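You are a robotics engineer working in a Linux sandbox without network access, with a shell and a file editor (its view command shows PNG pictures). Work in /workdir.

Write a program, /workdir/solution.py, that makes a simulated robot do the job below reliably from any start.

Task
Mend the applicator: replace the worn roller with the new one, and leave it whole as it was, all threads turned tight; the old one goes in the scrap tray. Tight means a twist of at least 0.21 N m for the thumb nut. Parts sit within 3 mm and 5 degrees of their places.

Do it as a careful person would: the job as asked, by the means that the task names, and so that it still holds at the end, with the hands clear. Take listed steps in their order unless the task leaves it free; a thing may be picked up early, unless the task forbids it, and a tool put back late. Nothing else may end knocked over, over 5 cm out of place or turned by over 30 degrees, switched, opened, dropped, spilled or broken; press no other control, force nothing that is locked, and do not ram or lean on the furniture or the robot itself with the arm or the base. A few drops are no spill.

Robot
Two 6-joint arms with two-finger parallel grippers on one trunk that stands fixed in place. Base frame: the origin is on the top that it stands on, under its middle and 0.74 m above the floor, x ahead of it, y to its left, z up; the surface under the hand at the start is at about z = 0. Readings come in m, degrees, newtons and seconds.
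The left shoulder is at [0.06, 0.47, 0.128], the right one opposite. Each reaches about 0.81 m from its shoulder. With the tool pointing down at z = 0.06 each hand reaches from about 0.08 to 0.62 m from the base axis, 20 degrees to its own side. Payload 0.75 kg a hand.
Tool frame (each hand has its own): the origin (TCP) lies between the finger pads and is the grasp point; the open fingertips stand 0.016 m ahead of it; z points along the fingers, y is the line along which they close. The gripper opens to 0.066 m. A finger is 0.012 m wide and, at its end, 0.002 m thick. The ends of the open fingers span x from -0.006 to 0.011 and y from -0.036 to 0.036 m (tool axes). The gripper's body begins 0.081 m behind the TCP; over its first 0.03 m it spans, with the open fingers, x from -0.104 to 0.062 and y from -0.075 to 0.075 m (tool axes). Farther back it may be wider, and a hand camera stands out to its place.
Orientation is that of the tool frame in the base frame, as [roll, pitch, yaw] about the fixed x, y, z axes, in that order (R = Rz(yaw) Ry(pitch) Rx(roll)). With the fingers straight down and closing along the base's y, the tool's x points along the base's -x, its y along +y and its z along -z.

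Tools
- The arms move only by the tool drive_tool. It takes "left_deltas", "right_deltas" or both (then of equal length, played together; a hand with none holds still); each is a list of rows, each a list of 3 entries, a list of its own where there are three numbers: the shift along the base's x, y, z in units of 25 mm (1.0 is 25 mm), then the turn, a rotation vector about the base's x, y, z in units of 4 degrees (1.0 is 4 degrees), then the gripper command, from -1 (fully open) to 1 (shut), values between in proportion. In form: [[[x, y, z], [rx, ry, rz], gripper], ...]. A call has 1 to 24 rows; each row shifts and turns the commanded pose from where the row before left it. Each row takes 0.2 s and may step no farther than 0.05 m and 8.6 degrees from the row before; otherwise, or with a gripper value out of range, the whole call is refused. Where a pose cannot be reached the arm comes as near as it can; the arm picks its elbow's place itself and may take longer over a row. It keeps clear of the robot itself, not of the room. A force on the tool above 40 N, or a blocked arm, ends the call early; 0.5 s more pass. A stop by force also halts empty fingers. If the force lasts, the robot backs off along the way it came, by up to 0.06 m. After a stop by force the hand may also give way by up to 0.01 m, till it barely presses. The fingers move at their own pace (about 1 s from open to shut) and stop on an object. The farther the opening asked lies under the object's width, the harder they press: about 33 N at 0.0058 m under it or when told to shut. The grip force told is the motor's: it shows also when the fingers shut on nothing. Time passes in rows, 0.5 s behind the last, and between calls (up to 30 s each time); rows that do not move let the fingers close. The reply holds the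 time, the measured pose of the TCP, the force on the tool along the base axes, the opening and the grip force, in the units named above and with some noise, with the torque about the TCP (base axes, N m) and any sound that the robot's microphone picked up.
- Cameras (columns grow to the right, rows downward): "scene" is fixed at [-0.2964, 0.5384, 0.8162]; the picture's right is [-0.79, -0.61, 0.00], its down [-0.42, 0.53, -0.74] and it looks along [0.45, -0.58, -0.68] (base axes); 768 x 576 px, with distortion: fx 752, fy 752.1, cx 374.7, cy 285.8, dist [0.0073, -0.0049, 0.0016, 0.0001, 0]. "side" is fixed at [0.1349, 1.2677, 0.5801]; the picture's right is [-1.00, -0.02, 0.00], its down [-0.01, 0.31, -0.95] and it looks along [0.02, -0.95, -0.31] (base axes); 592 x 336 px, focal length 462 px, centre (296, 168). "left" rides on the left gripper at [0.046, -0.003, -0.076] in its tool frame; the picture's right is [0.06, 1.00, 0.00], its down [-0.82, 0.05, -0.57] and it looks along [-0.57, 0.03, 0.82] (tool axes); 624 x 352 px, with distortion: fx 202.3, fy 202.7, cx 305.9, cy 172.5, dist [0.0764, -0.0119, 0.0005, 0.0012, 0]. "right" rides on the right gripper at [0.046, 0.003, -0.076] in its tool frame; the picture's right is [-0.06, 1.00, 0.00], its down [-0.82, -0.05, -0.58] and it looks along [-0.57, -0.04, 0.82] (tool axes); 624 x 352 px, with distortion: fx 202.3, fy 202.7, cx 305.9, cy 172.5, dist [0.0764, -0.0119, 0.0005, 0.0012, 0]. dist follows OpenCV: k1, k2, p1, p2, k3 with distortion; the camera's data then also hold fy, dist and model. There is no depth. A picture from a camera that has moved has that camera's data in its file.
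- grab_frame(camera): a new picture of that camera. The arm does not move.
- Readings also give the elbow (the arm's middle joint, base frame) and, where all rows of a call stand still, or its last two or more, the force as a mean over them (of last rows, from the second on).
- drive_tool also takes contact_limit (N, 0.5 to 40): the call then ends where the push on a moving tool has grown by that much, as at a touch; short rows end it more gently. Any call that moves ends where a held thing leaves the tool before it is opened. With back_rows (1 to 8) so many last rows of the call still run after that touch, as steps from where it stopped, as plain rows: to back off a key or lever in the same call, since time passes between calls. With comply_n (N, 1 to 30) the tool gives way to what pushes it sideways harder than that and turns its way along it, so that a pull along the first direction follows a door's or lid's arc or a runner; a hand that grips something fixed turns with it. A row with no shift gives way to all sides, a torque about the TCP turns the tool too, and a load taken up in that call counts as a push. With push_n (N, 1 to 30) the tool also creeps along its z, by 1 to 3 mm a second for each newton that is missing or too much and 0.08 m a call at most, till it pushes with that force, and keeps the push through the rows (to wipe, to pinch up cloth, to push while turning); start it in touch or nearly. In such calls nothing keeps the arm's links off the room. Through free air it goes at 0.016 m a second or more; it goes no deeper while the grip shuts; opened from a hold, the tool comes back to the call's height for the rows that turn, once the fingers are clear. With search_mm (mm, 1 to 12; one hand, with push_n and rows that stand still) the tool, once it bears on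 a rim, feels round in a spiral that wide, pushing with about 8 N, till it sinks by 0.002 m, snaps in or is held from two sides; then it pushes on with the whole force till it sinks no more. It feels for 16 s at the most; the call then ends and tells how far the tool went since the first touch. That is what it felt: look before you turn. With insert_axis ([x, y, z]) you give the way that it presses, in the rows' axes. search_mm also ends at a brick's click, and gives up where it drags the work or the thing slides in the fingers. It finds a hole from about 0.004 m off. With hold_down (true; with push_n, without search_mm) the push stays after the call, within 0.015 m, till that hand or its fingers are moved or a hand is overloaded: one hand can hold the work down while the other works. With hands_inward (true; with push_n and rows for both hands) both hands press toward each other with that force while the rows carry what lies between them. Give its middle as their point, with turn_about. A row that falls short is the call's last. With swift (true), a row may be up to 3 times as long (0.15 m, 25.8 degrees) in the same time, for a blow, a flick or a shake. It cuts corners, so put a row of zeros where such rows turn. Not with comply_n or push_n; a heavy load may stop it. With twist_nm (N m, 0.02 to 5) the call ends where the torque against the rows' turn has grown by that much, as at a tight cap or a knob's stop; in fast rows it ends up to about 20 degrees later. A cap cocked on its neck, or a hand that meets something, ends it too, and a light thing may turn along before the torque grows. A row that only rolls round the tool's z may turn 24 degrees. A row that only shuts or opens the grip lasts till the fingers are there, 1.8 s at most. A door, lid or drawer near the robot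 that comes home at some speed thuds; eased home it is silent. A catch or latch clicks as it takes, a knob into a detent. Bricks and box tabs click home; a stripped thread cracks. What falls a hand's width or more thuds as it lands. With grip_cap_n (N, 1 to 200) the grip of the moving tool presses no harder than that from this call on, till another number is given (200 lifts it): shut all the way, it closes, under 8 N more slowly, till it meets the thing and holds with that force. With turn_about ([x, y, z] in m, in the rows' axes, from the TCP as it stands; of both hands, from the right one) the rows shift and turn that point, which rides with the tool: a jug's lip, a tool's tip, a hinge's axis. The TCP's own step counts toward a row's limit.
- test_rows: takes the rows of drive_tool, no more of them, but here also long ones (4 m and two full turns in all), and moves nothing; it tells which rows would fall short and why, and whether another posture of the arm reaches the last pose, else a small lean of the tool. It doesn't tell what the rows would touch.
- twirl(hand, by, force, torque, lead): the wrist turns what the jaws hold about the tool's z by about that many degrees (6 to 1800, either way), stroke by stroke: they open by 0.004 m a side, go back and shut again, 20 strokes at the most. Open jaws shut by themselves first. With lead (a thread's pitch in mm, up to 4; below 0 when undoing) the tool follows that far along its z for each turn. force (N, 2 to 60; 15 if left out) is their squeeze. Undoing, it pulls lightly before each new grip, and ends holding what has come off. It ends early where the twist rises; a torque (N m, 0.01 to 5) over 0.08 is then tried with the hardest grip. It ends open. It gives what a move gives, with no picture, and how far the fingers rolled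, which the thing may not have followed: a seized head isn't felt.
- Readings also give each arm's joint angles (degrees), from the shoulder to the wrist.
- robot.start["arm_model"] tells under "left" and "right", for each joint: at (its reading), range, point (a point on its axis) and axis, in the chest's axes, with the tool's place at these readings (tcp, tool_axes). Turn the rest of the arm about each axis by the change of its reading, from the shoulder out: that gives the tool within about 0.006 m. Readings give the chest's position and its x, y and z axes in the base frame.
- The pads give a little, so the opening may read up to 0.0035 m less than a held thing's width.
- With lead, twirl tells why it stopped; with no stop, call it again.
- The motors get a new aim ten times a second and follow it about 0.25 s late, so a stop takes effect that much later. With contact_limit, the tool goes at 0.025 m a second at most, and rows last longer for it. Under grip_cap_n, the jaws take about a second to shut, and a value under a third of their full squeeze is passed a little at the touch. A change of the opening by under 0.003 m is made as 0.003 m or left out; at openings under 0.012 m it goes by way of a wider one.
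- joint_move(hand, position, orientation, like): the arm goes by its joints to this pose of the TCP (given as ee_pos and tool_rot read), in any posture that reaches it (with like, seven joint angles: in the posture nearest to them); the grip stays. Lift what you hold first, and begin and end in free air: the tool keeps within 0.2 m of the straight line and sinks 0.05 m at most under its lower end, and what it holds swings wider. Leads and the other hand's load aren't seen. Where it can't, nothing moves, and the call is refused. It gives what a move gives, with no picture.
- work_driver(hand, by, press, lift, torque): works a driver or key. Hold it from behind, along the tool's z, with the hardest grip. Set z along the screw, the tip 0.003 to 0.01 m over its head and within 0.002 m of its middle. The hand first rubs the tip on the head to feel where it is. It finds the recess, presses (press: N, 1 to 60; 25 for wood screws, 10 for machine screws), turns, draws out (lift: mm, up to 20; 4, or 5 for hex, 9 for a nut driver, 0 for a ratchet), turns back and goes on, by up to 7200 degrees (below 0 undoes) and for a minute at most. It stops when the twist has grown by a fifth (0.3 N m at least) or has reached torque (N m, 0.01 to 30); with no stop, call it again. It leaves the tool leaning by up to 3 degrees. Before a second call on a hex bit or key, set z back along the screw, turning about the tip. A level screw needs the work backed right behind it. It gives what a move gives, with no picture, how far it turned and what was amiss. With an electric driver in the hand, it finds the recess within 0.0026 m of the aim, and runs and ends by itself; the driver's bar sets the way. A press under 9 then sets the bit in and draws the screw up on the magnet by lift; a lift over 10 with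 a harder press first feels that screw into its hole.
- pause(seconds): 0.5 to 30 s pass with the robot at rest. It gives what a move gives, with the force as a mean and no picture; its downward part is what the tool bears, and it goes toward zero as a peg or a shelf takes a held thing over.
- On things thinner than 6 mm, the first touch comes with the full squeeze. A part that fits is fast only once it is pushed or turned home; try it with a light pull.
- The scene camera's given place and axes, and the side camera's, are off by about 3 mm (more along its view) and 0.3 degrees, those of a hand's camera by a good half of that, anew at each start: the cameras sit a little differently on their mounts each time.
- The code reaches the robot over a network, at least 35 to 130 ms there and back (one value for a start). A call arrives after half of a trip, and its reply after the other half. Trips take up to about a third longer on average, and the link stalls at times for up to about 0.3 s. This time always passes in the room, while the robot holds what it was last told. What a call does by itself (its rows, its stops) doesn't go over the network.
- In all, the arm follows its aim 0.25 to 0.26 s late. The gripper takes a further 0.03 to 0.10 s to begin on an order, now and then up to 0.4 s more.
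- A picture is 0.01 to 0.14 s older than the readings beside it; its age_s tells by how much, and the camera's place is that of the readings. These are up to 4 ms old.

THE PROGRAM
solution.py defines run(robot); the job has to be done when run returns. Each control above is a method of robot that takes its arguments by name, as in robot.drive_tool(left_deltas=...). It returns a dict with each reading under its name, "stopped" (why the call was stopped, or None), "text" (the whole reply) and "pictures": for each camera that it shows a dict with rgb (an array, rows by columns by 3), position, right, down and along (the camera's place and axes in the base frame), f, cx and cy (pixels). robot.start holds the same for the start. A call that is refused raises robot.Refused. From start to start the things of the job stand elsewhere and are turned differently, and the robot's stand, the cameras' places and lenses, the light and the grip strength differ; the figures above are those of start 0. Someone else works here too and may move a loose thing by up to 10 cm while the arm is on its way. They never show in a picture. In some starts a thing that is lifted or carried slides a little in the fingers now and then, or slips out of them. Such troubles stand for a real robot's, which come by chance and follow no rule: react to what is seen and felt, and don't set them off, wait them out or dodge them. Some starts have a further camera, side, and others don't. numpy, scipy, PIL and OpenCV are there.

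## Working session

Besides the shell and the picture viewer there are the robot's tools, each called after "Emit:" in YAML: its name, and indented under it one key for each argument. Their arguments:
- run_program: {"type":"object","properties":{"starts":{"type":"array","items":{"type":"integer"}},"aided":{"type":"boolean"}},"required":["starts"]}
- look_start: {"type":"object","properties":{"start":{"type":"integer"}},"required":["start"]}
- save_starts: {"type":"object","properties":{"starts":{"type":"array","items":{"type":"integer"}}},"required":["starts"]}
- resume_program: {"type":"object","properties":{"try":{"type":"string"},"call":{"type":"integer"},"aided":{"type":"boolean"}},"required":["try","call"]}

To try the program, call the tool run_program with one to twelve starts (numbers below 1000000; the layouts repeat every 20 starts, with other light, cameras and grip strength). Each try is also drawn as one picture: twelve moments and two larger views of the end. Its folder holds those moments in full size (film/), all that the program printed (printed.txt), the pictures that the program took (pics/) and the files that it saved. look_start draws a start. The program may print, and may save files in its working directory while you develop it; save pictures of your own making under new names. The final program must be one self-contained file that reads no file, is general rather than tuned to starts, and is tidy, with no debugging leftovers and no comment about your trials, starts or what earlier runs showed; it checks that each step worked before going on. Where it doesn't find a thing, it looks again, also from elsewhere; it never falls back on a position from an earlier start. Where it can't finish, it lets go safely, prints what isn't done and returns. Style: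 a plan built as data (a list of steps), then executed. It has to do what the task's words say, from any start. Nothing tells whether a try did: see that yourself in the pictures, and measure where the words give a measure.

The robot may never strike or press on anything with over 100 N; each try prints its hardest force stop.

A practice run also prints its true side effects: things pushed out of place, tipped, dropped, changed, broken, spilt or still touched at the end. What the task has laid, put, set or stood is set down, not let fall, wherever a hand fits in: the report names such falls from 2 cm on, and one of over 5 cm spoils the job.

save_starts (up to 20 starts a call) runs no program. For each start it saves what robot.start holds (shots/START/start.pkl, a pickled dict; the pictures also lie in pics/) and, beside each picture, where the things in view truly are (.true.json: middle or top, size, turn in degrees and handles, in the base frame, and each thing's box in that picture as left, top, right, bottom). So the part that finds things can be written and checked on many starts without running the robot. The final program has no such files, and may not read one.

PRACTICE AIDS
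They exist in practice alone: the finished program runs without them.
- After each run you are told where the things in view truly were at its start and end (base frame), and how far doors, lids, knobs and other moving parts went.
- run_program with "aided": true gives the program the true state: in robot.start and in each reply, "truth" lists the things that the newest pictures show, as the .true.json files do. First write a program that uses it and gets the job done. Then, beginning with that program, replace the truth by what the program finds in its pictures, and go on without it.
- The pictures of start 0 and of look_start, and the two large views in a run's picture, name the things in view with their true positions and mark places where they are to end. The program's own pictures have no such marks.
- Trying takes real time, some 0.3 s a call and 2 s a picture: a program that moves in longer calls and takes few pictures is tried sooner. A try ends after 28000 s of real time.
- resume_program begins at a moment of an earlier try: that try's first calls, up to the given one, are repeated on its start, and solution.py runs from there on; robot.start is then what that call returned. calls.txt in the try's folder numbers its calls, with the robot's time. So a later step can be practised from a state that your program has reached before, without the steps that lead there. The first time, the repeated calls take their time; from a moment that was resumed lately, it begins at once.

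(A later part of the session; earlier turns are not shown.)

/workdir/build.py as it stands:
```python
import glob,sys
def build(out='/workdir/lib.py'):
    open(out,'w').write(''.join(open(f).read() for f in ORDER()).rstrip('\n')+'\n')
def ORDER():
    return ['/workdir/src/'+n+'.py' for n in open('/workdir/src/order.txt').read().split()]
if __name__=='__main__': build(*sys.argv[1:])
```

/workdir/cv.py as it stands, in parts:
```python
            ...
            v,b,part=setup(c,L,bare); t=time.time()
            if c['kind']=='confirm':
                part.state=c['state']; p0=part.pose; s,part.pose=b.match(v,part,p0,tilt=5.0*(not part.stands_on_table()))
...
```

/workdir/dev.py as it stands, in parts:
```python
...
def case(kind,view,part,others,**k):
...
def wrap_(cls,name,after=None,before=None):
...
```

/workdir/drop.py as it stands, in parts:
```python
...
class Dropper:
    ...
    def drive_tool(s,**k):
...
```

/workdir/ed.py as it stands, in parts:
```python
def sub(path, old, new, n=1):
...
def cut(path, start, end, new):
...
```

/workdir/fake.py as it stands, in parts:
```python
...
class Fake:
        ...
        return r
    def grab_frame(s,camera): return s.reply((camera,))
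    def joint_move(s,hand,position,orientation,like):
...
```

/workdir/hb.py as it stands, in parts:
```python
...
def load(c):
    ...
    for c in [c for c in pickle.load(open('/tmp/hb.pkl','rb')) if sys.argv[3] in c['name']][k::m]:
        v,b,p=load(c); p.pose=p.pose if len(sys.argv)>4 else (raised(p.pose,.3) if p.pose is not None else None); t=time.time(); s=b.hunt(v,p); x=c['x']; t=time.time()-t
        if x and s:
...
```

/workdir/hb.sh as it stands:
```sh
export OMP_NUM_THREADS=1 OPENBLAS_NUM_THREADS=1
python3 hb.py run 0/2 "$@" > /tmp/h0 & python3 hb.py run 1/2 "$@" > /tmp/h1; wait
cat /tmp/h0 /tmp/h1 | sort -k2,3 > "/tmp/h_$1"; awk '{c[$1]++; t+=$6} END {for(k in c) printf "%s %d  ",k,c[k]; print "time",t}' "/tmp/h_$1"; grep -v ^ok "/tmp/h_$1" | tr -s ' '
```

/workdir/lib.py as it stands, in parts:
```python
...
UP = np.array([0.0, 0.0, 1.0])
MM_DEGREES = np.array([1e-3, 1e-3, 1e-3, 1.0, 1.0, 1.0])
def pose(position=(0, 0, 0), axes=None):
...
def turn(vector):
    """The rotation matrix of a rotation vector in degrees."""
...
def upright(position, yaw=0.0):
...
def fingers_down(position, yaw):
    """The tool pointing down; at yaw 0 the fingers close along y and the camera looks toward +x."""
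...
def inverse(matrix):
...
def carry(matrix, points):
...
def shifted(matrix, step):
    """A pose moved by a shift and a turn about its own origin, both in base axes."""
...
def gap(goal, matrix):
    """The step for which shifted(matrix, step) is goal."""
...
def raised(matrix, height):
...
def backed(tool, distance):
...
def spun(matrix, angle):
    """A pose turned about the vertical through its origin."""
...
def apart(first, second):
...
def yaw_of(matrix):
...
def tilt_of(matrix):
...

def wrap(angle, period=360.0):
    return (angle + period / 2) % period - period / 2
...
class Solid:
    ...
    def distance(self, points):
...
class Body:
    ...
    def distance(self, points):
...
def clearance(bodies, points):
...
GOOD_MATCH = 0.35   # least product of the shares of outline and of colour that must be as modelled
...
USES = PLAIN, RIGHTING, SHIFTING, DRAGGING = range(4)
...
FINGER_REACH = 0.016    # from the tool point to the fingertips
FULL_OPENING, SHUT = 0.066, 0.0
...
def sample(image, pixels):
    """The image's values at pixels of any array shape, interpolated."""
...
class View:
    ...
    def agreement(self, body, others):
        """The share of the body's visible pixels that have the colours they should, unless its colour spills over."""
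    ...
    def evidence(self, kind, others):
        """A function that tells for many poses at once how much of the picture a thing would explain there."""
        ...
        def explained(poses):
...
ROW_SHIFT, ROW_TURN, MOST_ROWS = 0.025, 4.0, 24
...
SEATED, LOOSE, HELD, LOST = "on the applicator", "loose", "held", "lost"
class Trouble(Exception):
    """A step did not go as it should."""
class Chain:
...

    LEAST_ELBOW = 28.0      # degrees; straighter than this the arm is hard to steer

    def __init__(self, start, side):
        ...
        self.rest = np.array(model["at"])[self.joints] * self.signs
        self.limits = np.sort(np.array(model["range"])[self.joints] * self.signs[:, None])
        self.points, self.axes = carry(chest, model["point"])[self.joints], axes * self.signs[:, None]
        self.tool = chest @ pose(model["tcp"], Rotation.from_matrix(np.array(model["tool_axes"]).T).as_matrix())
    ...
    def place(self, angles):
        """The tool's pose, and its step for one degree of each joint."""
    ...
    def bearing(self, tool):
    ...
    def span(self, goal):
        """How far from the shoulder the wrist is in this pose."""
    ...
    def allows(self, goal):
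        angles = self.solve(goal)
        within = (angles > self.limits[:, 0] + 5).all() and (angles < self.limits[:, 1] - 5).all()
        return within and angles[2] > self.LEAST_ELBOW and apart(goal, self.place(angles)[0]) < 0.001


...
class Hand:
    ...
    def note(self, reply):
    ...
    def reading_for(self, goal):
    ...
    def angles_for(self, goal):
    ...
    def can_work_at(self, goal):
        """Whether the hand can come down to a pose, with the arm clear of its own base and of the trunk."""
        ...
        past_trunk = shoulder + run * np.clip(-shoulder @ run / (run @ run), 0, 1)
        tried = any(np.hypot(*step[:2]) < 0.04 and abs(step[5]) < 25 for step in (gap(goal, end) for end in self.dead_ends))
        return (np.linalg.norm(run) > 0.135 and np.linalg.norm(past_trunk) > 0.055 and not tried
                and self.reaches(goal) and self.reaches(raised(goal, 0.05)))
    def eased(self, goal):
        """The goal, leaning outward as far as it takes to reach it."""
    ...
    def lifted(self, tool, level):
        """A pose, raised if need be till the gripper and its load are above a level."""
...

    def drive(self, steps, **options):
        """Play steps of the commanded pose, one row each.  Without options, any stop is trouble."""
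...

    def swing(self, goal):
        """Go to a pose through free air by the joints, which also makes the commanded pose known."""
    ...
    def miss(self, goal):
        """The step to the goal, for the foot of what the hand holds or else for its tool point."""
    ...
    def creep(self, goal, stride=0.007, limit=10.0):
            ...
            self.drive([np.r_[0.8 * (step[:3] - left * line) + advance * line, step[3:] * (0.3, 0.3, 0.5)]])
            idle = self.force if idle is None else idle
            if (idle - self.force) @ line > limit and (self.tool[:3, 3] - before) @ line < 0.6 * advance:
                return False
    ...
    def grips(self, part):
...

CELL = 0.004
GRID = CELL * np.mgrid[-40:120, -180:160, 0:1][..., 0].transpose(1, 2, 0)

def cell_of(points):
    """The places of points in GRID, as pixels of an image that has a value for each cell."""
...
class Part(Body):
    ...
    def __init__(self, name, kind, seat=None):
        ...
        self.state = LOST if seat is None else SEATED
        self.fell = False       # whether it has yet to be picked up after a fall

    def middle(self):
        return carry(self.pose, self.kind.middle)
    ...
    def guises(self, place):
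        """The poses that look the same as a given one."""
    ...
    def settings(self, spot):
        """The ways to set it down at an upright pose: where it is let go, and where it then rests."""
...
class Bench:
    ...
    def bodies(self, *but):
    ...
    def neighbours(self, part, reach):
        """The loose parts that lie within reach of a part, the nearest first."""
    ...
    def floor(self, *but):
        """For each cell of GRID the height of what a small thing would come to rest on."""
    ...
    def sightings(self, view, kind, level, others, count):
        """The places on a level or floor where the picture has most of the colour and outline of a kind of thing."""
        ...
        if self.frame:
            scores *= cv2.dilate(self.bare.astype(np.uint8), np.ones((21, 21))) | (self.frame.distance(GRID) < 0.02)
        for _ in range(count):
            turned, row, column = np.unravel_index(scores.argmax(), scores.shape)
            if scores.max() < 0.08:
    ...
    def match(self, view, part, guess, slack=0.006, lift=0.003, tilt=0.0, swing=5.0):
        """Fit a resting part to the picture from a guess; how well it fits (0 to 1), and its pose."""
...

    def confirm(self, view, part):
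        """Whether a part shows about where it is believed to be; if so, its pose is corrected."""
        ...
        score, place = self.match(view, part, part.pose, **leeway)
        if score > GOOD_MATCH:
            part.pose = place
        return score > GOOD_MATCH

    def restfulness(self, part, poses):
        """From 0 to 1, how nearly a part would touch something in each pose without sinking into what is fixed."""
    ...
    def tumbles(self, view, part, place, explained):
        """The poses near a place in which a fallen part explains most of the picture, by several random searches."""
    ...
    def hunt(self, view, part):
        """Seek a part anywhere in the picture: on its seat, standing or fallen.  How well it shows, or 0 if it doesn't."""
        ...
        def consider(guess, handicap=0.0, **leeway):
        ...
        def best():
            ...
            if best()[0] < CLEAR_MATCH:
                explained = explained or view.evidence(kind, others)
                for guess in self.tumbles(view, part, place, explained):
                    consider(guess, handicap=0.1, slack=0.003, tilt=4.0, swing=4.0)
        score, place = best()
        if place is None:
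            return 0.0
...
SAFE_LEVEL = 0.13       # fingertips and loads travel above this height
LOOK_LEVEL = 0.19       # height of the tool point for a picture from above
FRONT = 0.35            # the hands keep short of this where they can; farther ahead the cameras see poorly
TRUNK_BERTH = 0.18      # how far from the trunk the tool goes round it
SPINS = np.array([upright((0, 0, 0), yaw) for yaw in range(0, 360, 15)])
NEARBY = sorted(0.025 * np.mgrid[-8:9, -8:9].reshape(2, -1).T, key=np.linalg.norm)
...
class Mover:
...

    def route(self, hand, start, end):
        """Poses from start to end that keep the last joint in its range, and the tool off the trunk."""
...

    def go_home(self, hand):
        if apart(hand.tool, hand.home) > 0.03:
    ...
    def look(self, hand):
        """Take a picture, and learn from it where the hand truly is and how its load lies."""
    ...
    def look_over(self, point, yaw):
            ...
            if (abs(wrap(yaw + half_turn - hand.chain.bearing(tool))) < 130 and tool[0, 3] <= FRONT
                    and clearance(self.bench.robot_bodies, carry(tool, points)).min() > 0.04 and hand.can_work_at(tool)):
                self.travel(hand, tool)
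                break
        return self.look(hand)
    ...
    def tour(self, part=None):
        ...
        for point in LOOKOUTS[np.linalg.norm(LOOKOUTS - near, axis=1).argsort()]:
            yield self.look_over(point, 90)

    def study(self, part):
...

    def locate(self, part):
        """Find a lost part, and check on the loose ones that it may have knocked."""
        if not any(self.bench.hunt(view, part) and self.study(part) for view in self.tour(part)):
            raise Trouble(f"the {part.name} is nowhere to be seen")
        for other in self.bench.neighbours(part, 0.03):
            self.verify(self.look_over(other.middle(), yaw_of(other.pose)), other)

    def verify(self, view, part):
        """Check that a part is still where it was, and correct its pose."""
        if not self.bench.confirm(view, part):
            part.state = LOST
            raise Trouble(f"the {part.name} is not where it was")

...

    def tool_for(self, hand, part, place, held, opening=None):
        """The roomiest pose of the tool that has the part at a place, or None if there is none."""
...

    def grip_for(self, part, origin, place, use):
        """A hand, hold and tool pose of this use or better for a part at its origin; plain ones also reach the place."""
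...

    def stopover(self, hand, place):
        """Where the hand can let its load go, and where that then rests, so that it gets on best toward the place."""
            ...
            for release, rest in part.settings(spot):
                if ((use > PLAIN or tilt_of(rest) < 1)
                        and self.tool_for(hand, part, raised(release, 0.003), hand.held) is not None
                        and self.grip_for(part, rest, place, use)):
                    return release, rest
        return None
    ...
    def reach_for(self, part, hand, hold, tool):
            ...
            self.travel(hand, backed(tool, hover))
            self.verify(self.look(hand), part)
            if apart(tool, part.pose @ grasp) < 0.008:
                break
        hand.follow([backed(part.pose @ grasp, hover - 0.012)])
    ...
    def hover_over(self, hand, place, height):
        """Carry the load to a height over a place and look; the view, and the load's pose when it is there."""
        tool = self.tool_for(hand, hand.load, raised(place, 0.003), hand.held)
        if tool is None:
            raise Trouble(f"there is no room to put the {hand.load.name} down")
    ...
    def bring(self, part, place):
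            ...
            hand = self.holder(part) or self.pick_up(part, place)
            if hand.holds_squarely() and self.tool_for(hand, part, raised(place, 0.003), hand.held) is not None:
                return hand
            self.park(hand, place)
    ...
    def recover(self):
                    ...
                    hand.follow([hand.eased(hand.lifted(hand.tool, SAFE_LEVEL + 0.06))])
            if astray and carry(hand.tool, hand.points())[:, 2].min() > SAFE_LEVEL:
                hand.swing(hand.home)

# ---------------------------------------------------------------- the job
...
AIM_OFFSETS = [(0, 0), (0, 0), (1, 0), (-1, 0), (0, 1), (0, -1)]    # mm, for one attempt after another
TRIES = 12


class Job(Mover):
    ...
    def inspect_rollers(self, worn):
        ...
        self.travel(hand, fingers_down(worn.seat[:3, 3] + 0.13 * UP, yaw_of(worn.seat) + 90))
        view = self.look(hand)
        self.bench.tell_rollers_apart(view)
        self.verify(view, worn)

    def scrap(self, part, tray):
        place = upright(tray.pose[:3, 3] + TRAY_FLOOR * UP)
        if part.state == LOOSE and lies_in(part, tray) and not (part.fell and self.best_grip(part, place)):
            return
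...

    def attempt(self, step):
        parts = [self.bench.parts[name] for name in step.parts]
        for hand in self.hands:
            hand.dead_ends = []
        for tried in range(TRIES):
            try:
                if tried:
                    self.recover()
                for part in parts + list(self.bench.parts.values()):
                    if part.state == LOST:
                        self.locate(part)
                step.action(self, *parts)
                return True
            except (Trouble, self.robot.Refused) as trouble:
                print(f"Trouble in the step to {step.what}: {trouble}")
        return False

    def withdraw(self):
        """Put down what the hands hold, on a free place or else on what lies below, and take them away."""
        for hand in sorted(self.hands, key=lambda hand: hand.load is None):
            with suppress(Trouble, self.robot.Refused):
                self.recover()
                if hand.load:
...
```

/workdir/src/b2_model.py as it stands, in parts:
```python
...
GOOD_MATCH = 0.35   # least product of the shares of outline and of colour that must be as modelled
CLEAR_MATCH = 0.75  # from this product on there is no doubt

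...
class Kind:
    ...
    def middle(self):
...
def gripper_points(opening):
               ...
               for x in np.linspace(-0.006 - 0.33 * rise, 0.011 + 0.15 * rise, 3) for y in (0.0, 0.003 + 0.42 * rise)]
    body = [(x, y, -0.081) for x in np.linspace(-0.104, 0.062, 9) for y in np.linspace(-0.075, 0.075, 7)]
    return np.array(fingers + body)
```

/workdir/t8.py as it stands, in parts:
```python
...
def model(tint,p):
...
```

```bash
cd /workdir && cat ed.py && cat > /tmp/e1.py <<'EOF'
from ed import *
# geometry
sub('b_geom','''def wrap(angle''','''def is_leaning(tool):
    return tilt_of(tool) < 155


def wrap(angle''')
# gripper's rear
sub('b2_model','''    body = [(x, y, -0.081) for x in np.linspace(-0.104, 0.062, 9) for y in np.linspace(-0.075, 0.075, 7)]
    return np.array(fingers + body)''','''    body = [(x, y, -0.081) for x in np.linspace(-0.104, 0.062, 9) for y in np.linspace(-0.075, 0.075, 7)]
    rear = [(x, y, z) for x, y, z in product((-0.104, -0.02, 0.062), (-0.075, 0.0, 0.075), (-0.111, -0.145))]
    wrist = list(product((-0.035, 0.035), (-0.035, 0.035), (-0.18, -0.22)))
    return np.array(fingers + body + rear + wrist)''')
sub('b2_model','''    rear = [(x, y, z) for x, y, z in product((-0.104, -0.02, 0.062), (-0.075, 0.0, 0.075), (-0.111, -0.145))]
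''','''    rear = list(product((-0.104, -0.02, 0.062), (-0.075, 0.0, 0.075), (-0.111, -0.145)))
''')
# chain
sub('d_hand','''    LEAST_ELBOW = 28.0      # degrees; straighter than this the arm is hard to steer
''','''    # Beyond these angles the arm is too straight, too folded or too twisted to be steered well.
    EASY_RANGE = np.array([(-180, 180), (-180, 180), (28, 155), (-75, 75), (20, 180), (-180, 180)])
''')
sub('d_hand','''        self.limits = np.sort(np.array(model["range"])[self.joints] * self.signs[:, None])
''','''        limits = np.sort(np.array(model["range"])[self.joints] * self.signs[:, None]) + (5, -5)
        self.lowest, self.highest = np.clip(limits.T, *self.EASY_RANGE.T)
''')
sub('d_hand','''        within = (angles > self.limits[:, 0] + 5).all() and (angles < self.limits[:, 1] - 5).all()
        return within and angles[2] > self.LEAST_ELBOW and apart(goal, self.place(angles)[0]) < 0.001
''','''        return ((angles > self.lowest) & (angles < self.highest)).all() and apart(goal, self.place(angles)[0]) < 0.001
''')
sub('d_hand','''        tried = any(np.hypot(*step[:2]) < 0.04 and abs(step[5]) < 25 for step in (gap(goal, end) for end in self.dead_ends))
''','''        misses = [gap(goal, end) for end in self.dead_ends]
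        tried = any(np.hypot(*miss[:2]) < 0.04 and np.linalg.norm(miss[3:]) < 20 for miss in misses)
''')
cut('d_hand','    def drive(self','    def swing(self','''    def rows(self, steps):
        grip = 1 - 2 * self.opening / FULL_OPENING
        return {f"{self.side}_deltas": [[(step[:3] / ROW_SHIFT).tolist(), (step[3:] / ROW_TURN).tolist(), grip] for step in steps]}

    def drive(self, steps, **options):
        """Play steps of the commanded pose, one row each.  Without options, any stop is trouble."""
        for first in range(0, len(steps), MOST_ROWS):
            batch = steps[first:first + MOST_ROWS]
            self.note(self.robot.drive_tool(**self.rows(batch), **options))
            for step in batch:
                self.command = shifted(self.command, step)
            if self.stopped or self.out_of_reach or "push_n" in options:
                self.command = self.reading
            if self.load and not self.grips(self.load):
                part, self.load = self.load, None
                part.state, part.fell = LOST, True
                raise Trouble(f"the {part.name} slipped out of the fingers")
            if self.stopped and not options:
                self.dead_ends += [self.aim] * int(is_leaning(self.aim))
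                raise Trouble(f"the {self.side} hand was {self.stopped}")
            if self.out_of_reach:
                self.astray = True
                self.back_out("can't reach its goal")

    def back_out(self, why):
        """Give up the move, and note its aim so that the next try takes another."""
        self.dead_ends.append(self.aim)
        raise Trouble(f"the {self.side} hand {why}")

    def legs(self, goals):
        """The steps of the commanded pose from one of the poses to the next."""
        readings = [self.command] + [self.reading_for(goal) for goal in goals]
        return [gap(after, before) for before, after in zip(readings, readings[1:])]

    def can_follow(self, goals):
        """Ask the robot whether the arm can go through the poses."""
        return "fall short" not in self.robot.test_rows(**self.rows(self.legs(goals)[:MOST_ROWS]))["text"]

    def follow(self, goals, pace=0.03):
        """Go through the poses on straight lines, in rows no longer than pace."""
        steps, self.aim = [], goals[-1]
        for leg in self.legs(goals):
            count = int(np.ceil(max(np.linalg.norm(leg[:3]) / pace, np.linalg.norm(leg[3:]) / 8.4, 1e-9)))
            steps += [leg / count] * count
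        self.drive(steps)
        if (np.abs(gap(self.command, self.reading) / MM_DEGREES) > (20, 20, 40, 7, 7, 7)).any():
            self.astray = True
            self.back_out("fell short")

''')
sub('d_hand','''            idle = self.force if idle is None else idle
''','''            idle = np.clip(self.force, -8.0, 8.0) if idle is None else idle
''')
# moves
cut('f_moves','    def route(self','    def go_home(self','''    def crossing(self, hand, start, end):
        """Poses from start to end that keep the last joint in its range, and the tool off the trunk."""
        joints = hand.angles_for(hand.eased(end)) - hand.angles_for(hand.eased(start))
        spin = joints[0] - joints[5]
        spin += wrap(yaw_of(end) - yaw_of(start) - spin)
        rest = gap(end, spun(start, spin))
        shares = np.linspace(0, 1, 2 + int(max(apart(start, end) / 0.06, abs(spin) / 33)))
        way = [shifted(spun(start, share * spin), share * rest) for share in shares]
        room = [self.bench.robot_bodies[0].distance(carry(tool, hand.points())).min() for tool in way]
        if min(room) < min(0.025, room[0], room[-1]) - 0.002:
            outward = [np.maximum(TRUNK_BERTH / np.hypot(*tool[:2, 3]) - 1, 0) * tool[:3, 3] * (1, 1, 0) for tool in way]
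            way = [start] + [pose(shift) @ tool for shift, tool in zip(outward, way)] + [end]
        return way

    def route(self, hand, goal):
        """Poses that lead to a goal over the top of everything; a leaning tool points down while it crosses."""
        step, ends = gap(goal, hand.tool), (hand.tool, goal)
        if np.hypot(*step[:2]) < 0.02 and np.linalg.norm(step[3:]) < 15:
            return [hand.eased(goal)]
        level = [fingers_down(tool[:3, 3], yaw_of(tool)) if is_leaning(tool) else tool for tool in ends]
        way = self.crossing(hand, *(hand.lifted(tool, SAFE_LEVEL) for tool in level))
        way = [hand.tool] * int(is_leaning(hand.tool)) + way + [goal] * int(is_leaning(goal))
        return [hand.eased(hand.lifted(tool, SAFE_LEVEL)) for tool in way] + [hand.eased(goal)]

    def make_way(self, hand):
        for other in self.hands:
            if other is not hand:
                self.go_home(other)

    def way_is_open(self, hand, goal):
        """Whether a hand can get to a pose; the robot is asked if that is leaning, or close to its own body."""
        if not is_leaning(goal) and clearance(self.bench.robot_bodies, goal[:3, 3] * (1, 1, 0) + 0.12 * UP) > 0.125:
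            return True
        self.make_way(hand)
        is_open = hand.can_follow(self.route(hand, backed(goal, 0.05)) + [goal])
        hand.dead_ends += [goal] * (not is_open)
        return is_open

    def travel(self, hand, goal):
        """Go to a pose, with the other hand out of the way."""
        if goal is not hand.home:
            self.make_way(hand)
        hand.follow(self.route(hand, goal))

''')
sub('f_moves','''                    and clearance(self.bench.robot_bodies, carry(tool, points)).min() > 0.04 and hand.can_work_at(tool)):
''','''                    and clearance(self.bench.robot_bodies, carry(tool, points)).min() > 0.04
                    and hand.can_work_at(tool) and self.way_is_open(hand, tool)):
''')
sub('f_moves','''            yield self.look_over(point, 90)
''','''            yield self.look_over(point, 90 - 45 * getattr(part, "searches", 0))
''')
cut('f_moves','    def locate(self','    def verify(self','''    def locate(self, part):
        """Find a lost part, and check on the loose ones that it may have knocked."""
        if not any(self.bench.hunt(view, part) and self.study(part) for view in self.tour(part)):
            part.searches += 1
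            raise Trouble(f"the {part.name} is nowhere to be seen")
        part.searches = 0
        for other in self.bench.neighbours(part, 0.03):
            view = self.look_over(other.middle(), yaw_of(other.pose))
            if not self.bench.confirm(view, other):
                self.bench.hunt(view, other)

''')
sub('e_bench','''        self.fell = False       # whether it has yet to be picked up after a fall
''','''        self.fell = False       # whether it has yet to be picked up after a fall
        self.searches = 0       # how often in a row it has been sought in vain
''')
cut('f_moves','    def tool_for(self','    def stopover(self','''    def tool_for(self, hand, part, place, held, opening=None, now=False):
        """The roomiest pose of the tool that has the part at a place, or None; with now, the hand is about to go there."""
        level = upright((0, 0, 0), np.degrees(np.arctan2(place[2, 1], place[2, 0])))
        tools = (place @ level @ SPINS if part.kind.round else place[None]) @ inverse(held)
        tools = [tool for tool in tools[tools[:, 2, 2] < -0.6] if hand.chain.span(tool) < hand.chain.length]
        if not tools:
            return None
        outline = gripper_points(part.kind.opening(held) if opening is None else opening)
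        points = np.array([carry(tool, outline) for tool in tools])
        above_table = (points[..., 2] > 0.06 * (FINGER_REACH - outline[:, 2]) - 0.001).all(1)   # the tips may touch it
        unknown = (sample(self.bench.elbow_room, cell_of(points)) < CELL) | (points[..., 0] > FRONT + points[..., 2] / 3)
        blind = (unknown & (points[..., 2] < 0.15) & (outline[:, 2] < -0.08)).any(1) & [is_leaning(tool) for tool in tools]
        room = clearance(self.bench.bodies(part), points).min(1) * (above_table & ~blind)
        berth = np.minimum(clearance(self.bench.robot_bodies, points).min(1), 0.05)
        wrist = np.abs([wrap(yaw_of(tool) - hand.chain.bearing(tool)) for tool in tools])
        askew = np.abs([tool[2, 1] for tool in tools])
        for n in np.argsort(0.3 * unknown.mean(1) + 5e-5 * wrist + 0.03 * askew - 0.3 * berth - np.minimum(room, 0.02)):
            if room[n] > 0.002 and hand.can_work_at(tools[n]) and (not now or self.way_is_open(hand, tools[n])):
                return tools[n]
        return None

    def grip_for(self, part, origin, place, use, now=False):
        """A hand, hold and tool pose of this use or better for a part at its origin; plain ones also reach the place."""
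        holds = [hold for hold in part.kind.holds if hold.use <= use]
        for hold, guise, hand in product(holds, part.guises(origin), self.hands):
            if use > PLAIN or hand.can_serve(place):
                pass
        return None

    def best_grip(self, part, place):
        return next(filter(None, (self.grip_for(part, part.pose, place, use, now=True) for use in USES)), None)

''')
sub('f_moves','''            if use > PLAIN or hand.can_serve(place):
                pass
''','''            if use > PLAIN or self.tool_for(hand, part, place, hold.pose) is not None:
                tool = self.tool_for(hand, part, guise, hold.pose, hold.opening, now)
                if tool is not None:
                    return hand, hold, tool
''')
sub('f_moves','''                if ((use > PLAIN or tilt_of(rest) < 1)
                        and self.tool_for(hand, part, raised(release, 0.003), hand.held) is not None
                        and self.grip_for(part, rest, place, use)):
''','''                if ((use > PLAIN or tilt_of(rest) < 1) and self.tool_to_put(hand, release) is not None
                        and self.grip_for(part, rest, place, use) and self.tool_to_put(hand, release, now=True) is not None):
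''')
sub('f_moves','''    def grip_for(self, part''','''    def tool_to_put(self, hand, place, now=False):
        """The tool's pose with the load just over a place, or None."""
        return self.tool_for(hand, hand.load, raised(place, 0.003), hand.held, now=now)

    def grip_for(self, part''')
sub('f_moves','''        tool = self.tool_for(hand, hand.load, raised(place, 0.003), hand.held)
''','''        tool = self.tool_to_put(hand, place, now=True)
''')
sub('f_moves','''self.tool_for(hand, part, raised(place, 0.003), hand.held) is not None:
                return hand''','''self.tool_to_put(hand, place) is not None:
                return hand''')
sub('f_moves','''            self.verify(self.look(hand), part)
            if apart(hand.tool, part.pose @ grasp) > 0.015:
''','''            view = self.look(hand)
            if hold.use == PLAIN:
                self.verify(view, part)
            else:
                self.bench.confirm(view, part, least=FAIR_MATCH)
            if apart(hand.tool, part.pose @ grasp) > 0.015:
''')
sub('b2_model','''CLEAR_MATCH = 0.75 ''','''FAIR_MATCH = 0.55   # the same, for a picture from which a part shows poorly
CLEAR_MATCH = 0.75 ''')
sub('e_bench','def confirm(self, view, part):','def confirm(self, view, part, least=GOOD_MATCH):')
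sub('e_bench','''        if score > GOOD_MATCH:
            part.pose = place
        return score > GOOD_MATCH
''','''        if score > least:
            part.pose = place
        return score > least
''')
sub('f_moves','''            if astray and carry(hand.tool, hand.points())[:, 2].min() > SAFE_LEVEL:
                hand.swing(hand.home)''','''            if astray and carry(hand.tool, hand.points())[:, 2].min() > SAFE_LEVEL:
                with suppress(self.robot.Refused):
                    hand.swing(hand.home)''')
cut('g_job','    def attempt(self','    def withdraw(self','''    def attempt(self, step):
        """Do a step, beginning again after trouble.  False if it can't be done."""
        parts = [self.bench.parts[name] for name in step.parts]
        for tried in range(TRIES):
            if tried % (TRIES // 2) == 0:
                for hand in self.hands:
                    hand.dead_ends = []
            try:
                if tried:
                    self.recover()
                for part in parts + list(self.bench.parts.values()):
                    if part.state == LOST and (part in parts or not part.searches):
                        self.locate(part)
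                step.action(self, *parts)
                return True
            except (Trouble, self.robot.Refused) as trouble:
                print(f"Trouble in the step to {step.what}: {trouble}")
            if any(part.searches >= MOST_SEARCHES for part in parts):
                break
        return False

''')
sub('g_job','TRIES = 12\n','TRIES, MOST_SEARCHES = 16, 4\n')
sub('../fake','''    def grab_frame(s''','''    def test_rows(s,left_deltas=None,right_deltas=None):
        assert 0<len(left_deltas or right_deltas)<=24; s.t+=.1; return dict(stopped=None,text='every row is in reach',pictures={})
    def grab_frame(s''')
sub('../dev','''lambda s,r,b,v,p:say('  confirm\'''','''lambda s,r,b,v,p,**k:say('  confirm\'''')
sub('../dev','''lambda s,v,p:case('confirm\'''','''lambda s,v,p,**k:case('confirm\'''')
sub('../dev','''    wrap_(Hand,'swing\'''','''    wrap_(Hand,'can_follow',lambda s,r,b,g:r or say('  shut',s.side[0],mm(g[-1][:3,3]),round(yaw_of(g[-1])),round(180-tilt_of(g[-1])),R.last['text'][:150]))
    wrap_(Hand,'swing\'''')
EOF
PYTHONPATH=. python3 /tmp/e1.py && python3 build.py && cat harness.py
```

```text
def sub(path, old, new, n=1):
    path='/workdir/src/'+path+'.py'; s=open(path).read()
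    assert s.count(old)==n, (path, old, s.count(old))
    open(path,'w').write(s.replace(old,new))
def cut(path, start, end, new):
    path='/workdir/src/'+path+'.py'; s=open(path).read()
    assert s.count(start)==1, (start, s.count(start))
    a=s.index(start); b=s.index(end,a+1) if end else len(s)
    open(path,'w').write(s[:a]+new+s[b:])
"""dev only: logs all calls, replays an earlier log up to a call."""
import pickle, zlib, numpy as np, time, traceback, os
np.set_printoptions(suppress=True,linewidth=200,precision=4)
def load(run):
    out=[]
    with open(os.path.join(run,'log.pkl'),'rb') as f:
        while True:
            try: out.append(pickle.load(f))
            except EOFError: return out
class Proxy:
    def __init__(s,robot,replay=None,upto=0):
        s.robot=robot; s.Refused=robot.Refused if robot else RuntimeError; s.f=open('log.pkl','wb') if robot else None
        s.old=load(replay)[:upto+1] if replay else []
        s.start=s.old[0][2] if s.old else robot.start
        s.n=0; s.save(('start',{},s.start)); s.last=s.start; s.truth=s.start.get('truth')
    def save(s,e):
        if s.f: pickle.dump(e,s.f); s.f.flush()
    def __getattr__(s,name):
        def call(**kw):
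            s.n+=1
            if s.n<len(s.old):
                n,k,r=s.old[s.n]
                assert n==name,(s.n,n,name)
                kw=k
            else:
                if s.robot is None: raise SystemExit('end of log')
                try: r=getattr(s.robot,name)(**kw)
                except s.Refused as e: r=str(e)
            s.save((name,kw,r))
            if isinstance(r,str): raise s.Refused(r)
            s.last=r
            if r.get('truth'): s.truth=r['truth']
            return r
        return call
    def replaying(s): return s.n+1<len(s.old)
    def tell(s,*names):
        t=s.truth['things'] if isinstance(s.truth,dict) else s.truth
        print('   truth',[(x['name'],x['centre'],x['yaw'],x['tilt']) for x in t if 'centre' in x and any(n in x['name'] for n in names)])
def extra(r):
    import re
    return ' | '.join(l for l in r['text'].split('\n') if not re.match(r'(left_|right_(ee|tool|force|wrist|width|grip|joint|elbow)|chest|clock)',l))
```

```bash
cd /workdir && ls -la /tmp/hb.pkl; cat t14.py; cat > t18.py <<'EOF'
import sys; sys.argv=['x','none']+sys.argv[1:]
from hb import *
want=sys.argv[2:]
for c in pickle.load(open('/tmp/hb.pkl','rb')):
    if f"{c['run'][-2:]}:{c['n']}" not in want or c['run'][:3]!='017': continue
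    v,b,p=load(c); x=c['x']; mid=np.array(x['centre'])+c['sh']; print('==',c['run'],c['n'],c['name'],x['centre'],x['tilt'],x['yaw'],'unsteady',round(v.unsteady,2),'dist',np.linalg.norm(mid-v.camera[:3,3]).round(3))
    others=b.bodies(p); ex=v.evidence(p.kind,others)
    P=np.array([pose(mid,turn([0,0,y])@turn([0,x['tilt'],0]))@pose(-p.kind.middle) for y in range(0,360,5)])
    e=ex(P); k=e.argmax(); print(' true yaw',k*5,'ex',e[k].round(1),'rest',b.restfulness(p,P[k:k+1]))
    s,pl=b.match(v,p,P[k],slack=.003,tilt=4,swing=4); print(' match at truth',round(s,2),'ag',round(v.agreement(Body(p.solids,pl),others),2),((carry(pl,p.kind.middle)-mid)*1e3).round(),round(tilt_of(pl)))
    for place in b.sightings(v,p.kind,b.floor(p),others,3):
        print(' place',((place[:3,3]-mid)*1e3).round())
        for g in b.tumbles(v,p,place,ex):
            s,pl=b.match(v,p,g,slack=.003,tilt=4,swing=4)
            print('    guess',((carry(g,p.kind.middle)-mid)*1e3).round(),round(tilt_of(g)),'ex',ex(g[None])[0].round(1),'->',round(s,2),((carry(pl,p.kind.middle)-mid)*1e3).round(),round(tilt_of(pl)))
EOF
python3 t18.py 41:696 41:700 51:717 50:195 45:226
```

```text
-rw-r--r-- 1 agent agent 76063821 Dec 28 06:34 /tmp/hb.pkl
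"""offline hunts on logged cases: t14.py run:n[:name] ..."""
from lib import *
import pickle, geo0, mont, sys, dev, time, glob
KIND={'first nut':NUT,'second nut':NUT,'side plate':PLATE,'worn roller':WORN_ROLLER,'sound roller':ROLLER,'new roller':ROLLER,'scrap tray':TRAY}
def cases(run):
    out=[]
    with open(f'runs/{run}/cases.pkl','rb') as f:
        while True:
            try: out.append(pickle.load(f))
            except EOFError: return out
def setup(c,L,scene=None):
    pic=list(L[c['pic']][2]['pictures'].values())[0]
    v=View(pic,c['camera'],cv2.imdecode(c['hidden'],0),c['unsteady'])
    b=Bench([(.06,-.47),(.06,.47)])
    for n,p in c['others']:
        if n=='frame': b.frame=Body(FRAME,p)
        elif n in KIND:
            q=b.parts[n]=Part(n,KIND[n],p); q.state=SEATED if p[2,3]>.012 and abs(p[0,3]-b.frame.pose[0,3])<.005 else LOOSE
    part=b.parts[c['name']]=Part(c['name'],KIND[c['name']],c.get('seat')); part.pose=c['pose']; part.state=LOST
    if scene is not None: b.bare=scene.copy()
    b.map_table(v)
    return v,b,part
def err(c,b,part):
    t=c['truth']; t=t['things'] if isinstance(t,dict) else t
    xs=[x for x in t if 'centre' in x and x['name']==dev.NAMES.get(part.name,part.name)]
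    if not xs: return None
    sh=np.r_[b.frame.pose[:2,3]-(0.13 if b.frame.pose[0,3]<.155 else 0.18,-0.15),0]
    m=part.middle()-sh; x=min(xs,key=lambda x:np.linalg.norm(m-x['centre']))
    return np.round((m-x['centre'])*1e3).astype(int),round(tilt_of(part.pose)),x['tilt']
def scene_bare(C,L):
    c=[c for c in C if c['kind']=='hunt'][0]; return setup(c,L)[1].bare
if __name__=='__main__':
    ims=[]
    for a in sys.argv[1:]:
        run,ns=a.split(':'); run=run.replace('_','_start'); C=cases(run); L=dev.log('runs/'+run); bare=scene_bare(C,L)
        for c in C:
            if c['kind']=='hunt' and (str(c['n']) in ns.split(',') or ns=='all' and c['n']>20):
                v,b,part=setup(c,L,bare); t=time.time(); s=b.hunt(v,part)
                print(run,c['n'],c['name'],'scene' if v.rgb.shape[0]>400 else 'hand',f'{s:.2f} {time.time()-t:.1f}s',*((np.round(part.middle()*1e3),err(c,b,part)) if s else ()),flush=True)
                if len(ims)<12:
                    im=geo0.draw(v,[part] if s else [],b.bodies(part),scale=1); 
                    if im.shape[0]>400: im=im[100:452,100:724].copy()
                    cv2.putText(im,f"{run} {c['n']} {s:.2f}",(5,20),0,.6,(0,255,255),2); ims.append(im)
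    mont.mont(ims,'view/m.png',2 if len(ims)<9 else 3)
== 017_start41 696 worn roller [0.086, -0.249, 0.02] 90 -154.0 unsteady 0.11 dist 0.254
 true yaw 115 ex 689.5 rest [1.]
 match at truth 0.8 ag 0.86 [-0. -1. -0.] 90
 place [  1.  -2. -20.]
    guess [-3.  6. 19.] 71 ex 745.0 -> 0.35 [-2.  6. 19.] 70
    guess [-3.  7. 21.] 75 ex 744.2 -> 0.35 [-2.  7. 20.] 75
    guess [-3.  6. 18.] 74 ex 742.5 -> 0.32 [-1.  6. 18.] 75
 place [ 377. -458.  -20.]
    guess [ 315. -344.   19.] 134 ex 123.0 -> 0.03 [ 314. -344.   17.] 134
    guess [ 307. -360.   18.] 50 ex 119.1 -> 0.09 [ 305. -360.   15.] 53
    guess [ 307. -371.   17.] 129 ex 116.4 -> 0.09 [ 305. -372.   16.] 125
 place [ 309. -458.  -20.]
    guess [ 307. -396.   19.] 44 ex 108.6 -> 0.05 [ 305. -397.   18.] 46
    guess [ 307. -424.   17.] 51 ex 100.1 -> 0.09 [ 306. -424.   17.] 53
    guess [ 312. -424.   14.] 132 ex 99.4 -> 0.09 [ 311. -425.   13.] 128
== 017_start41 700 worn roller [0.086, -0.249, 0.02] 90 -154.0 unsteady 0.11 dist 0.251
 true yaw 115 ex 714.8 rest [1.]
 match at truth 0.94 ag 0.95 [-0. -0. -1.] 90
 place [ -3.  -2. -20.]
    guess [-3. -2. 13.] 93 ex 756.7 -> 0.5 [-2. -4. 12.] 92
    guess [-2. -2. 14.] 87 ex 755.6 -> 0.5 [-2. -4. 13.] 89
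    guess [-2. -3. 15.] 90 ex 754.9 -> 0.47 [-2. -5. 14.] 89
 place [-207.  230.  -20.]
    guess [-213.  242.   19.] 40 ex 164.3 -> 0.3 [-213.  241.   18.] 43
    guess [-217.  246.   11.] 144 ex 160.2 -> 0.25 [-218.  245.   11.] 139
    guess [-216.  242.   13.] 46 ex 160.1 -> 0.29 [-216.  242.   14.] 47
 place [-207.  262.  -20.]
    guess [-215.  245.   16.] 138 ex 162.9 -> 0.23 [-215.  244.   15.] 137
    guess [-212.  240.   19.] 139 ex 162.6 -> 0.29 [-212.  239.   19.] 138
    guess [-214.  247.   15.] 144 ex 158.6 -> 0.22 [-215.  245.   15.] 140
== 017_start45 226 worn roller [0.043, -0.24, 0.028] 180 -37.0 unsteady 0.12 dist 0.237
 true yaw 40 ex 418.6 rest [1.]
 match at truth 0.87 ag 0.92 [ 0. -0. -1.] 180
 place [ 411. -302.  -28.]
    guess [ 378. -262.    9.] 123 ex 156.4 -> 0.12 [ 378. -263.    9.] 122
    guess [ 380. -262.    9.] 124 ex 155.6 -> 0.11 [ 380. -262.   10.] 122
    guess [ 377. -265.   11.] 41 ex 154.5 -> 0.0 [ 377. -264.   11.] 41
 place [ 411. -258.  -28.]
    guess [ 384. -262.    9.] 123 ex 154.7 -> 0.11 [ 383. -262.    9.] 121
    guess [ 390. -261.   10.] 124 ex 153.1 -> 0.12 [ 389. -262.    9.] 122
    guess [ 389. -263.    9.] 126 ex 151.9 -> 0.12 [ 389. -263.    9.] 122
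 place [ 359. -258.  -28.]
    guess [ 374. -260.   10.] 54 ex 156.4 -> 0.09 [ 374. -261.   11.] 56
    guess [ 373. -262.   11.] 49 ex 155.5 -> 0.06 [ 373. -262.   10.] 49
    guess [ 374. -262.   11.] 47 ex 155.5 -> 0.0 [ 373. -262.   10.] 47
== 017_start50 195 worn roller [-0.112, -0.362, 0.021] 90 -105.0 unsteady 0.12 dist 0.371
 true yaw 160 ex 255.8 rest [1.]
 match at truth 0.48 ag 0.64 [-0.  1. -1.] 90
 place [  7.  16. -21.]
    guess [10. 12.  8.] 64 ex 302.1 -> 0.28 [ 9. 11.  8.] 66
    guess [ 9. 11. 10.] 67 ex 301.1 -> 0.39 [ 8. 12. 10.] 69
    guess [11. 17. 13.] 55 ex 298.5 -> 0.4 [10. 16. 14.] 55
 place [ 463. -344.  -21.]
    guess [ 457. -282.   19.] 43 ex 123.8 -> 0.1 [ 456. -282.   18.] 45
    guess [ 463. -287.   15.] 61 ex 121.0 -> 0.11 [ 459. -288.   15.] 62
    guess [ 459. -293.   16.] 133 ex 118.8 -> 0.1 [ 458. -293.   16.] 134
 place [ 559. -136.  -21.]
    guess [ 537. -139.   16.] 124 ex 161.3 -> 0.09 [ 538. -138.   17.] 121
    guess [ 536. -138.   17.] 125 ex 160.4 -> 0.09 [ 537. -138.   17.] 122
    guess [ 551. -139.   17.] 55 ex 156.5 -> 0.09 [ 552. -138.   17.] 59
== 017_start51 717 worn roller [0.057, -0.256, 0.021] 90 -13.0 unsteady 0.12 dist 0.244
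 true yaw 75 ex 734.4 rest [1.]
 match at truth 0.6 ag 0.77 [ 0. -0. -1.] 90
 place [  5.   1. -21.]
    guess [ 3. -1. 17.] 83 ex 820.8 -> 0.32 [ 4. -1. 18.] 85
    guess [ 3. -3. 14.] 92 ex 812.6 -> 0.27 [ 3. -1. 14.] 92
    guess [ 5. -1. 19.] 79 ex 808.0 -> 0.37 [ 4. -0. 20.] 79
 place [-187.  225.  -21.]
    guess [-183.  234.   18.] 138 ex 254.8 -> 0.14 [-182.  233.   17.] 136
    guess [-184.  232.   18.] 42 ex 253.5 -> 0.15 [-182.  233.   17.] 46
    guess [-188.  236.   18.] 35 ex 250.4 -> 0.0 [-185.  236.   15.] 35
 place [-191.  421.  -21.]
    guess [-184.  384.   16.] 122 ex 137.3 -> 0.11 [-183.  384.   16.] 121
    guess [-185.  398.   16.] 136 ex 135.9 -> 0.13 [-184.  398.   14.] 139
    guess [-184.  405.   17.] 141 ex 135.4 -> 0.11 [-183.  405.   16.] 141
```

```bash
cd /workdir && cat > /tmp/e2.py <<'EOF'
from ed import *
sub('e_bench','''                explained = explained or view.evidence(kind, others)
                for guess''','''                explained = explained or view.evidence(kind, others)
                rests = np.array([rest for _, rest in part.settings(place)])
                consider(rests[explained(rests).argmax()], slack=0.008, swing=12.0)
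            if best()[0] < CLEAR_MATCH:
                for guess''')
sub('e_bench','''(self.frame.distance(GRID) < 0.02)
''','''(self.frame.distance(GRID) < 0.02)
            scores[:, GRID[..., 0] > FRONT + 0.04] *= 0.5
''')
sub('f_moves','''FRONT = 0.35            # the hands keep short of this where they can; farther ahead the cameras see poorly
''','')
sub('e_bench','''CELL = 0.004
''','''FRONT = 0.35    # the hands keep short of this where they can; farther ahead the cameras see poorly
CELL = 0.004
''')
EOF
PYTHONPATH=. python3 /tmp/e2.py && python3 build.py && sed -i 's/p.pose=p.pose if len(sys.argv)>4 else (raised(p.pose,.3) if p.pose is not None else None)/p.pose=p.pose if len(sys.argv)>4 else (raised(p.pose,.3) if p.pose is not None else None)/' hb.py && time bash hb.sh worn
```

```text
MISS 6  near 2  WRONG 3  ok 23  time 129
MISS 7_41 612 h 0.00 8s [0 0 0] 0 ([98, -176, 36], 1)
WRONG 7_41 614 h 0.93 1s [ -9 -122 -8] 1 ([98, -176, 36], 1)
WRONG 7_41 616 h 0.87 1s [ -8 -122 -9] 1 ([98, -176, 36], 1)
MISS 7_45 457 h 0.00 6s [0 0 0] 0 ([101, -190, 28], 180)
MISS 7_45 459 h 0.00 4s [0 0 0] 0 ([101, -190, 28], 180)
MISS 7_45 461 S 0.00 8s [0 0 0] 0 ([101, -190, 28], 180)
WRONG 7_46 609 h 0.68 9s [ 2 119 -1] 0 ([42, -180, 21], 90)
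MISS 7_50 195 h 0.00 9s [0 0 0] 0 ([-112, -362, 21], 90)
near 7_50 199 S 0.53 9s [-4 15 7] 5 ([-112, -362, 21], 90)
near 7_51 715 h 0.43 9s [ 5 5 10] 5 ([57, -256, 21], 90)
MISS 7_51 721 S 0.00 9s [0 0 0] 0 ([57, -256, 21], 90)
real	1m10.832s
user	2m9.628s
sys	0m4.841s
```

```bash
cd /workdir && cat lg.sh sh.py; ./lg.sh 017_start44 195 235 150 | grep -v "sight\|travel" | head -30; echo; ./lg.sh 017_start44 355 440 150 | grep -v "sight\|travel\|creep\|align" | head -50
```

```text
#!/bin/bash
# lg.sh run from to : log lines of those calls
awk -v a=$2 -v b=$3 '{n=substr($1,2)+0} n>=a && n<=b' /workdir/runs/$1/log.txt | sed -e 's/  */ /g' -e 's/\[ /[/g' -e 's/ \]/]/g' | cut -c1-${4:-200}
import sys,dev,numpy as np,re
L=dev.log('runs/'+sys.argv[1])
for n in range(int(sys.argv[2]),int(sys.argv[3])+1):
    name,kw,r=L[n]
    if isinstance(r,str): print(n,name,'REFUSED',r); continue
    side='left' if 'left_deltas' in kw or kw.get('hand')=='left' else 'right'
    if name=='grab_frame': print(n,'pic',kw['camera']); continue
    rows=kw.get(side+'_deltas',[])
    d=(np.sum([x[0] for x in rows],0)*25).round(1) if rows else ''; t=(np.sum([x[1] for x in rows],0)*4).round(1) if rows else ''
    ex=' | '.join(l for l in r['text'].split('\n') if not re.match(r'(left_|right_|chest|clock)',l))
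    print(n,side[0],len(rows),d,t,{k:v for k,v in kw.items() if 'deltas' not in k} or '','->',(np.array(r[side+'_ee_pos'])*1e3).round(1),r[side+'_tool_rot'],'q',np.delete(r[side+'_joint angles'],2).round(0),'F',r[side+'_force'],'w',r[side+'_width'],ex[:int(sys.argv[4]) if len(sys.argv)>4 else 150])
[195 286] take new roller foot [-14.2 -0. 42.3] axis [19.5 0.] r tool [80.2 7.8 45.5] yaw 19 lean 19.8 q6 52 lag [-0.3 3.2 3.7] w 0.0406 F [0.5 -0.4 4
[198 288] creep True 3 miss [-0.1 0.2 -0.8 0.7 -0.1 -0.2] r tool [80.4 8.1 54.2] yaw 19 lean 20.2 q6 52 lag [0.2 6. 10.6] w 0.0406 F [-0.9 -4.3 -2.] T
[199 288] !! DROP new roller []
[199 292] T: x: the new roller slipped out of the fingers
[199 292] recover
[203 301] hunt new roller 0.79 loose [79.5 -16.5 19.] | true [83 -43 21] d [-0.5 -1.1 -1.8] tilt 89.5/90 yaw -5.0
[206 312] hunt new roller 0.77 loose [79.3 -15.2 17.4] | true [83 -43 21] d [-0.6 0.2 -3.1] tilt 89.2/90 yaw -5.0
[206 312] make_room new roller
[206 312] T: x: no hand could get at the new roller
[206 312] recover
[208 317] hunt new roller 0.73 loose [75.1 -72.9 17.7] | true [83 -43 21] d [-0.2 -1.7 -3.2] tilt 89.9/90 yaw -5.0
[210 326] hunt new roller 0.95 loose [74.7 -72.2 18.3] | true [83 -43 21] d [-0.7 -1. -2.3] tilt 89.2/90 yaw -5.0
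[210 326] make_room new roller
[210 326] T: x: no hand could get at the new roller
[210 326] recover
[212 329] hunt new roller 0.66 loose [74.8 -72.1 18.1] | true [83 -43 21] d [-0.5 -0.9 -2.2] tilt 88.7/90 yaw -5.0
[214 337] hunt new roller 0.65 loose [79.1 -15.9 24.6] | true [83 -43 21] d [-0.9 -0.5 4.4] tilt 88.4/90 yaw -5.0
[214 337] reach_for new roller r use 1 cost 0.0038 open 0.064 lean 43 askew 0 tilt 88
[216 348] confirm new roller True 93 0.98 ag 0.89 at [76.8 -17.6 22.1] d [-2.3 -1.7 -2.5 2.3 -0.2 0.1] | true [83 -43 21] d [-3.2 -2.2 0.7] tilt 90.7/
[217 350] T: x: the right hand can't reach its goal
[217 350] recover
[222 354] creep True 5 miss [0.4 -1.6 -1.9 0. -0.1 -0.] r tool [71.6 -63.1 113.1] yaw 86 lean 45.1 q6 -2 lag [-0.8 1.3 10.1] w 0.066 F [1. 3.9 -1.1] T
[223 355] swing right
[224 357] reach_for new roller r use 2 cost 0.0075 open 0.064 lean 15 askew -15 tilt 91
[226 361] confirm new roller True 115 0.85 ag 0.95 at [79.3 -16.5 22.1] d [2.5 1.1 -0. 0.1 -0. -0.4] | true [83 -43 21] d [-0.9 -1.1 0.7] tilt 90.9/90
[232 367] creep True 5 miss [-0.5 0.2 0.3 0.2 -0.2 0.2] r tool [77.4 -60.8 26.9] yaw -95 lean 15.1 q6 160 lag [-1.2 1.3 1.5] w 0.066 F [1.4 0.1 1.8] T
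[233 367] confirm new roller True 219 0.94 ag 0.95 at [78.5 -16.8 21.1] d [-0.8 -0.3 -1. -0.2 0.1 0.3] | true [83 -43 21] d [-1.5 -1.4 -0.2] tilt 90.6
[234 370] take new roller foot [43.6 -0. 4.2] axis [-57.3 0.] r tool [76.9 -60.4 24.2] yaw -95 lean 15.2 q6 160 lag [-0.8 1.1 2.5] w 0.0398 F [1. 1. 6

[355 545] load True 127 0.91 ag 0.79 foot [0.1 0.1 43.6] axis [0.3 -0.2] d [0.5 0.1 0.2 -0.2 -0.1 -0.] | true [28 -127 104] d [-1.6 -1.7 -0.5] tilt 0.
[355 545] bare True [20. -132. 0.] 0
[365 551] confirm worn roller True 139 0.95 ag 0.82 at [19.8 -131.6 -0.4] d [0.3 0.1 -0.4 0. -0. 0.] | true [27 -130 28] d [-1.9 -1.3 -0.4] tilt 0.0/0
[365 551] T: x: the side plate was hemmed in
[365 551] recover
[369 559] make_room side plate
[369 559] reach_for new roller r use 0 cost 0.0 open 0.064 lean 0 askew 0 tilt 0
[372 566] confirm new roller True 133 0.99 ag 0.91 at [67.3 -198. 0.3] d [-0.1 -0.3 -0.2 0. -0. 0.] | true [73 -197 28] d [-0.4 -0.7 0.3] tilt 0.0/0 y
[378 571] confirm new roller True 188 0.99 ag 0.92 at [67.2 -198.4 -0.] d [-0.1 -0.4 -0.4 0. -0. 0.] | true [73 -197 28] d [-0.5 -1.1 -0.] tilt 0.1/0 
[379 574] take new roller foot [-0.5 0. 43.1] axis [0.4 -0.] r tool [67.5 -198.6 43.1] yaw 94 lean 0.4 q6 -12 lag [-0.9 0.7 0.8] w 0.0398 F [-0.8 1.9 
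[382 577] stopover ([32.0, -216.0, 0.0], 0, 0) cpu 0.3
[384 579] load True 127 0.95 ag 0.93 foot [-0.6 -0.1 43.7] axis [-0.1 0.1] d [-0.1 -0.1 0.6 0.1 0.5 0.] | true [40 -213 104] d [-1.1 -0.7 0.1] tilt 0.
[384 579] bare True [32. -216. 0.] 0
[395 586] confirm new roller True 140 0.97 ag 0.91 at [32.2 -215.8 -1.1] d [-0.3 0.5 -1.1 -0. -0. -0.] | true [38 -215 28] d [-0.5 -0.5 -1.1] tilt 0.0
[395 586] T: x: the side plate was hemmed in
[395 586] recover
[398 593] make_room side plate
[398 593] reach_for side plate r use 3 cost 1.0082 open 0.0 lean 0 askew 0 tilt 0
[400 596] confirm side plate True 109 0.98 ag 0.93 at [108.6 -171. 0.3] d [0.2 -0.6 0.1 -0.1 0. 0.3] | true [114 -170 5] d [-0.1 -0.7 0.3] tilt 0.1/0 
[403 599] drag side plate
[406 604] T: x: the side plate was hemmed in
[406 604] recover
[413 612] hunt side plate 0.97 loose [97.8 -188.1 0.2] | true [103 -188 5] d [0.1 0.2 0.2] tilt 0.1/0 yaw 0.63/-90.0
[415 615] hunt side plate 0.88 loose [98.1 -188.2 -0.] | true [103 -188 5] d [0.4 0. -0.] tilt 0.1/0 yaw 0.59/-90.0
[417 618] confirm new roller True 104 0.98 ag 0.85 at [32.8 -216. -0.6] d [0.7 -0.1 0.4 0. -0. 0.] | true [38 -215 28] d [0.1 -0.7 -0.6] tilt 0.0/0 ya
[417 618] make_room side plate
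[417 618] reach_for new roller r use 0 cost 0.0 open 0.064 lean 0 askew 0 tilt 0
[419 623] confirm new roller True 136 0.97 ag 0.91 at [32. -215.7 -0.6] d [-0.8 0.2 0.1 -0. -0. 0.] | true [38 -215 28] d [-0.7 -0.4 -0.6] tilt 0.0/0 
[425 629] confirm new roller True 192 0.99 ag 0.93 at [32.6 -216.3 -0.5] d [0.6 -0.6 0.1 -0. -0. 0.] | true [38 -215 28] d [-0.1 -1. -0.5] tilt 0.1/0 
[426 631] take new roller foot [-0.5 0. 42.9] axis [0.4 -0.] r tool [32.3 -216.5 42.4] yaw 95 lean 0.4 q6 -6 lag [3.3 3.2 1.9] w 0.0402 F [-0.5 1.8 3.
[429 634] stopover ([20.0, -216.0, 0.0], 0, 0) cpu 0.3
[431 635] load True 130 0.96 ag 0.94 foot [-0.3 -0.3 43.3] axis [-0. 0.2] d [0.2 -0.3 0.4 0.2 0.4 0.] | true [25 -221 95] d [-1.1 -0.4 -1.3] tilt 1.9/
[431 635] bare True [20. -216. 0.] 0
```

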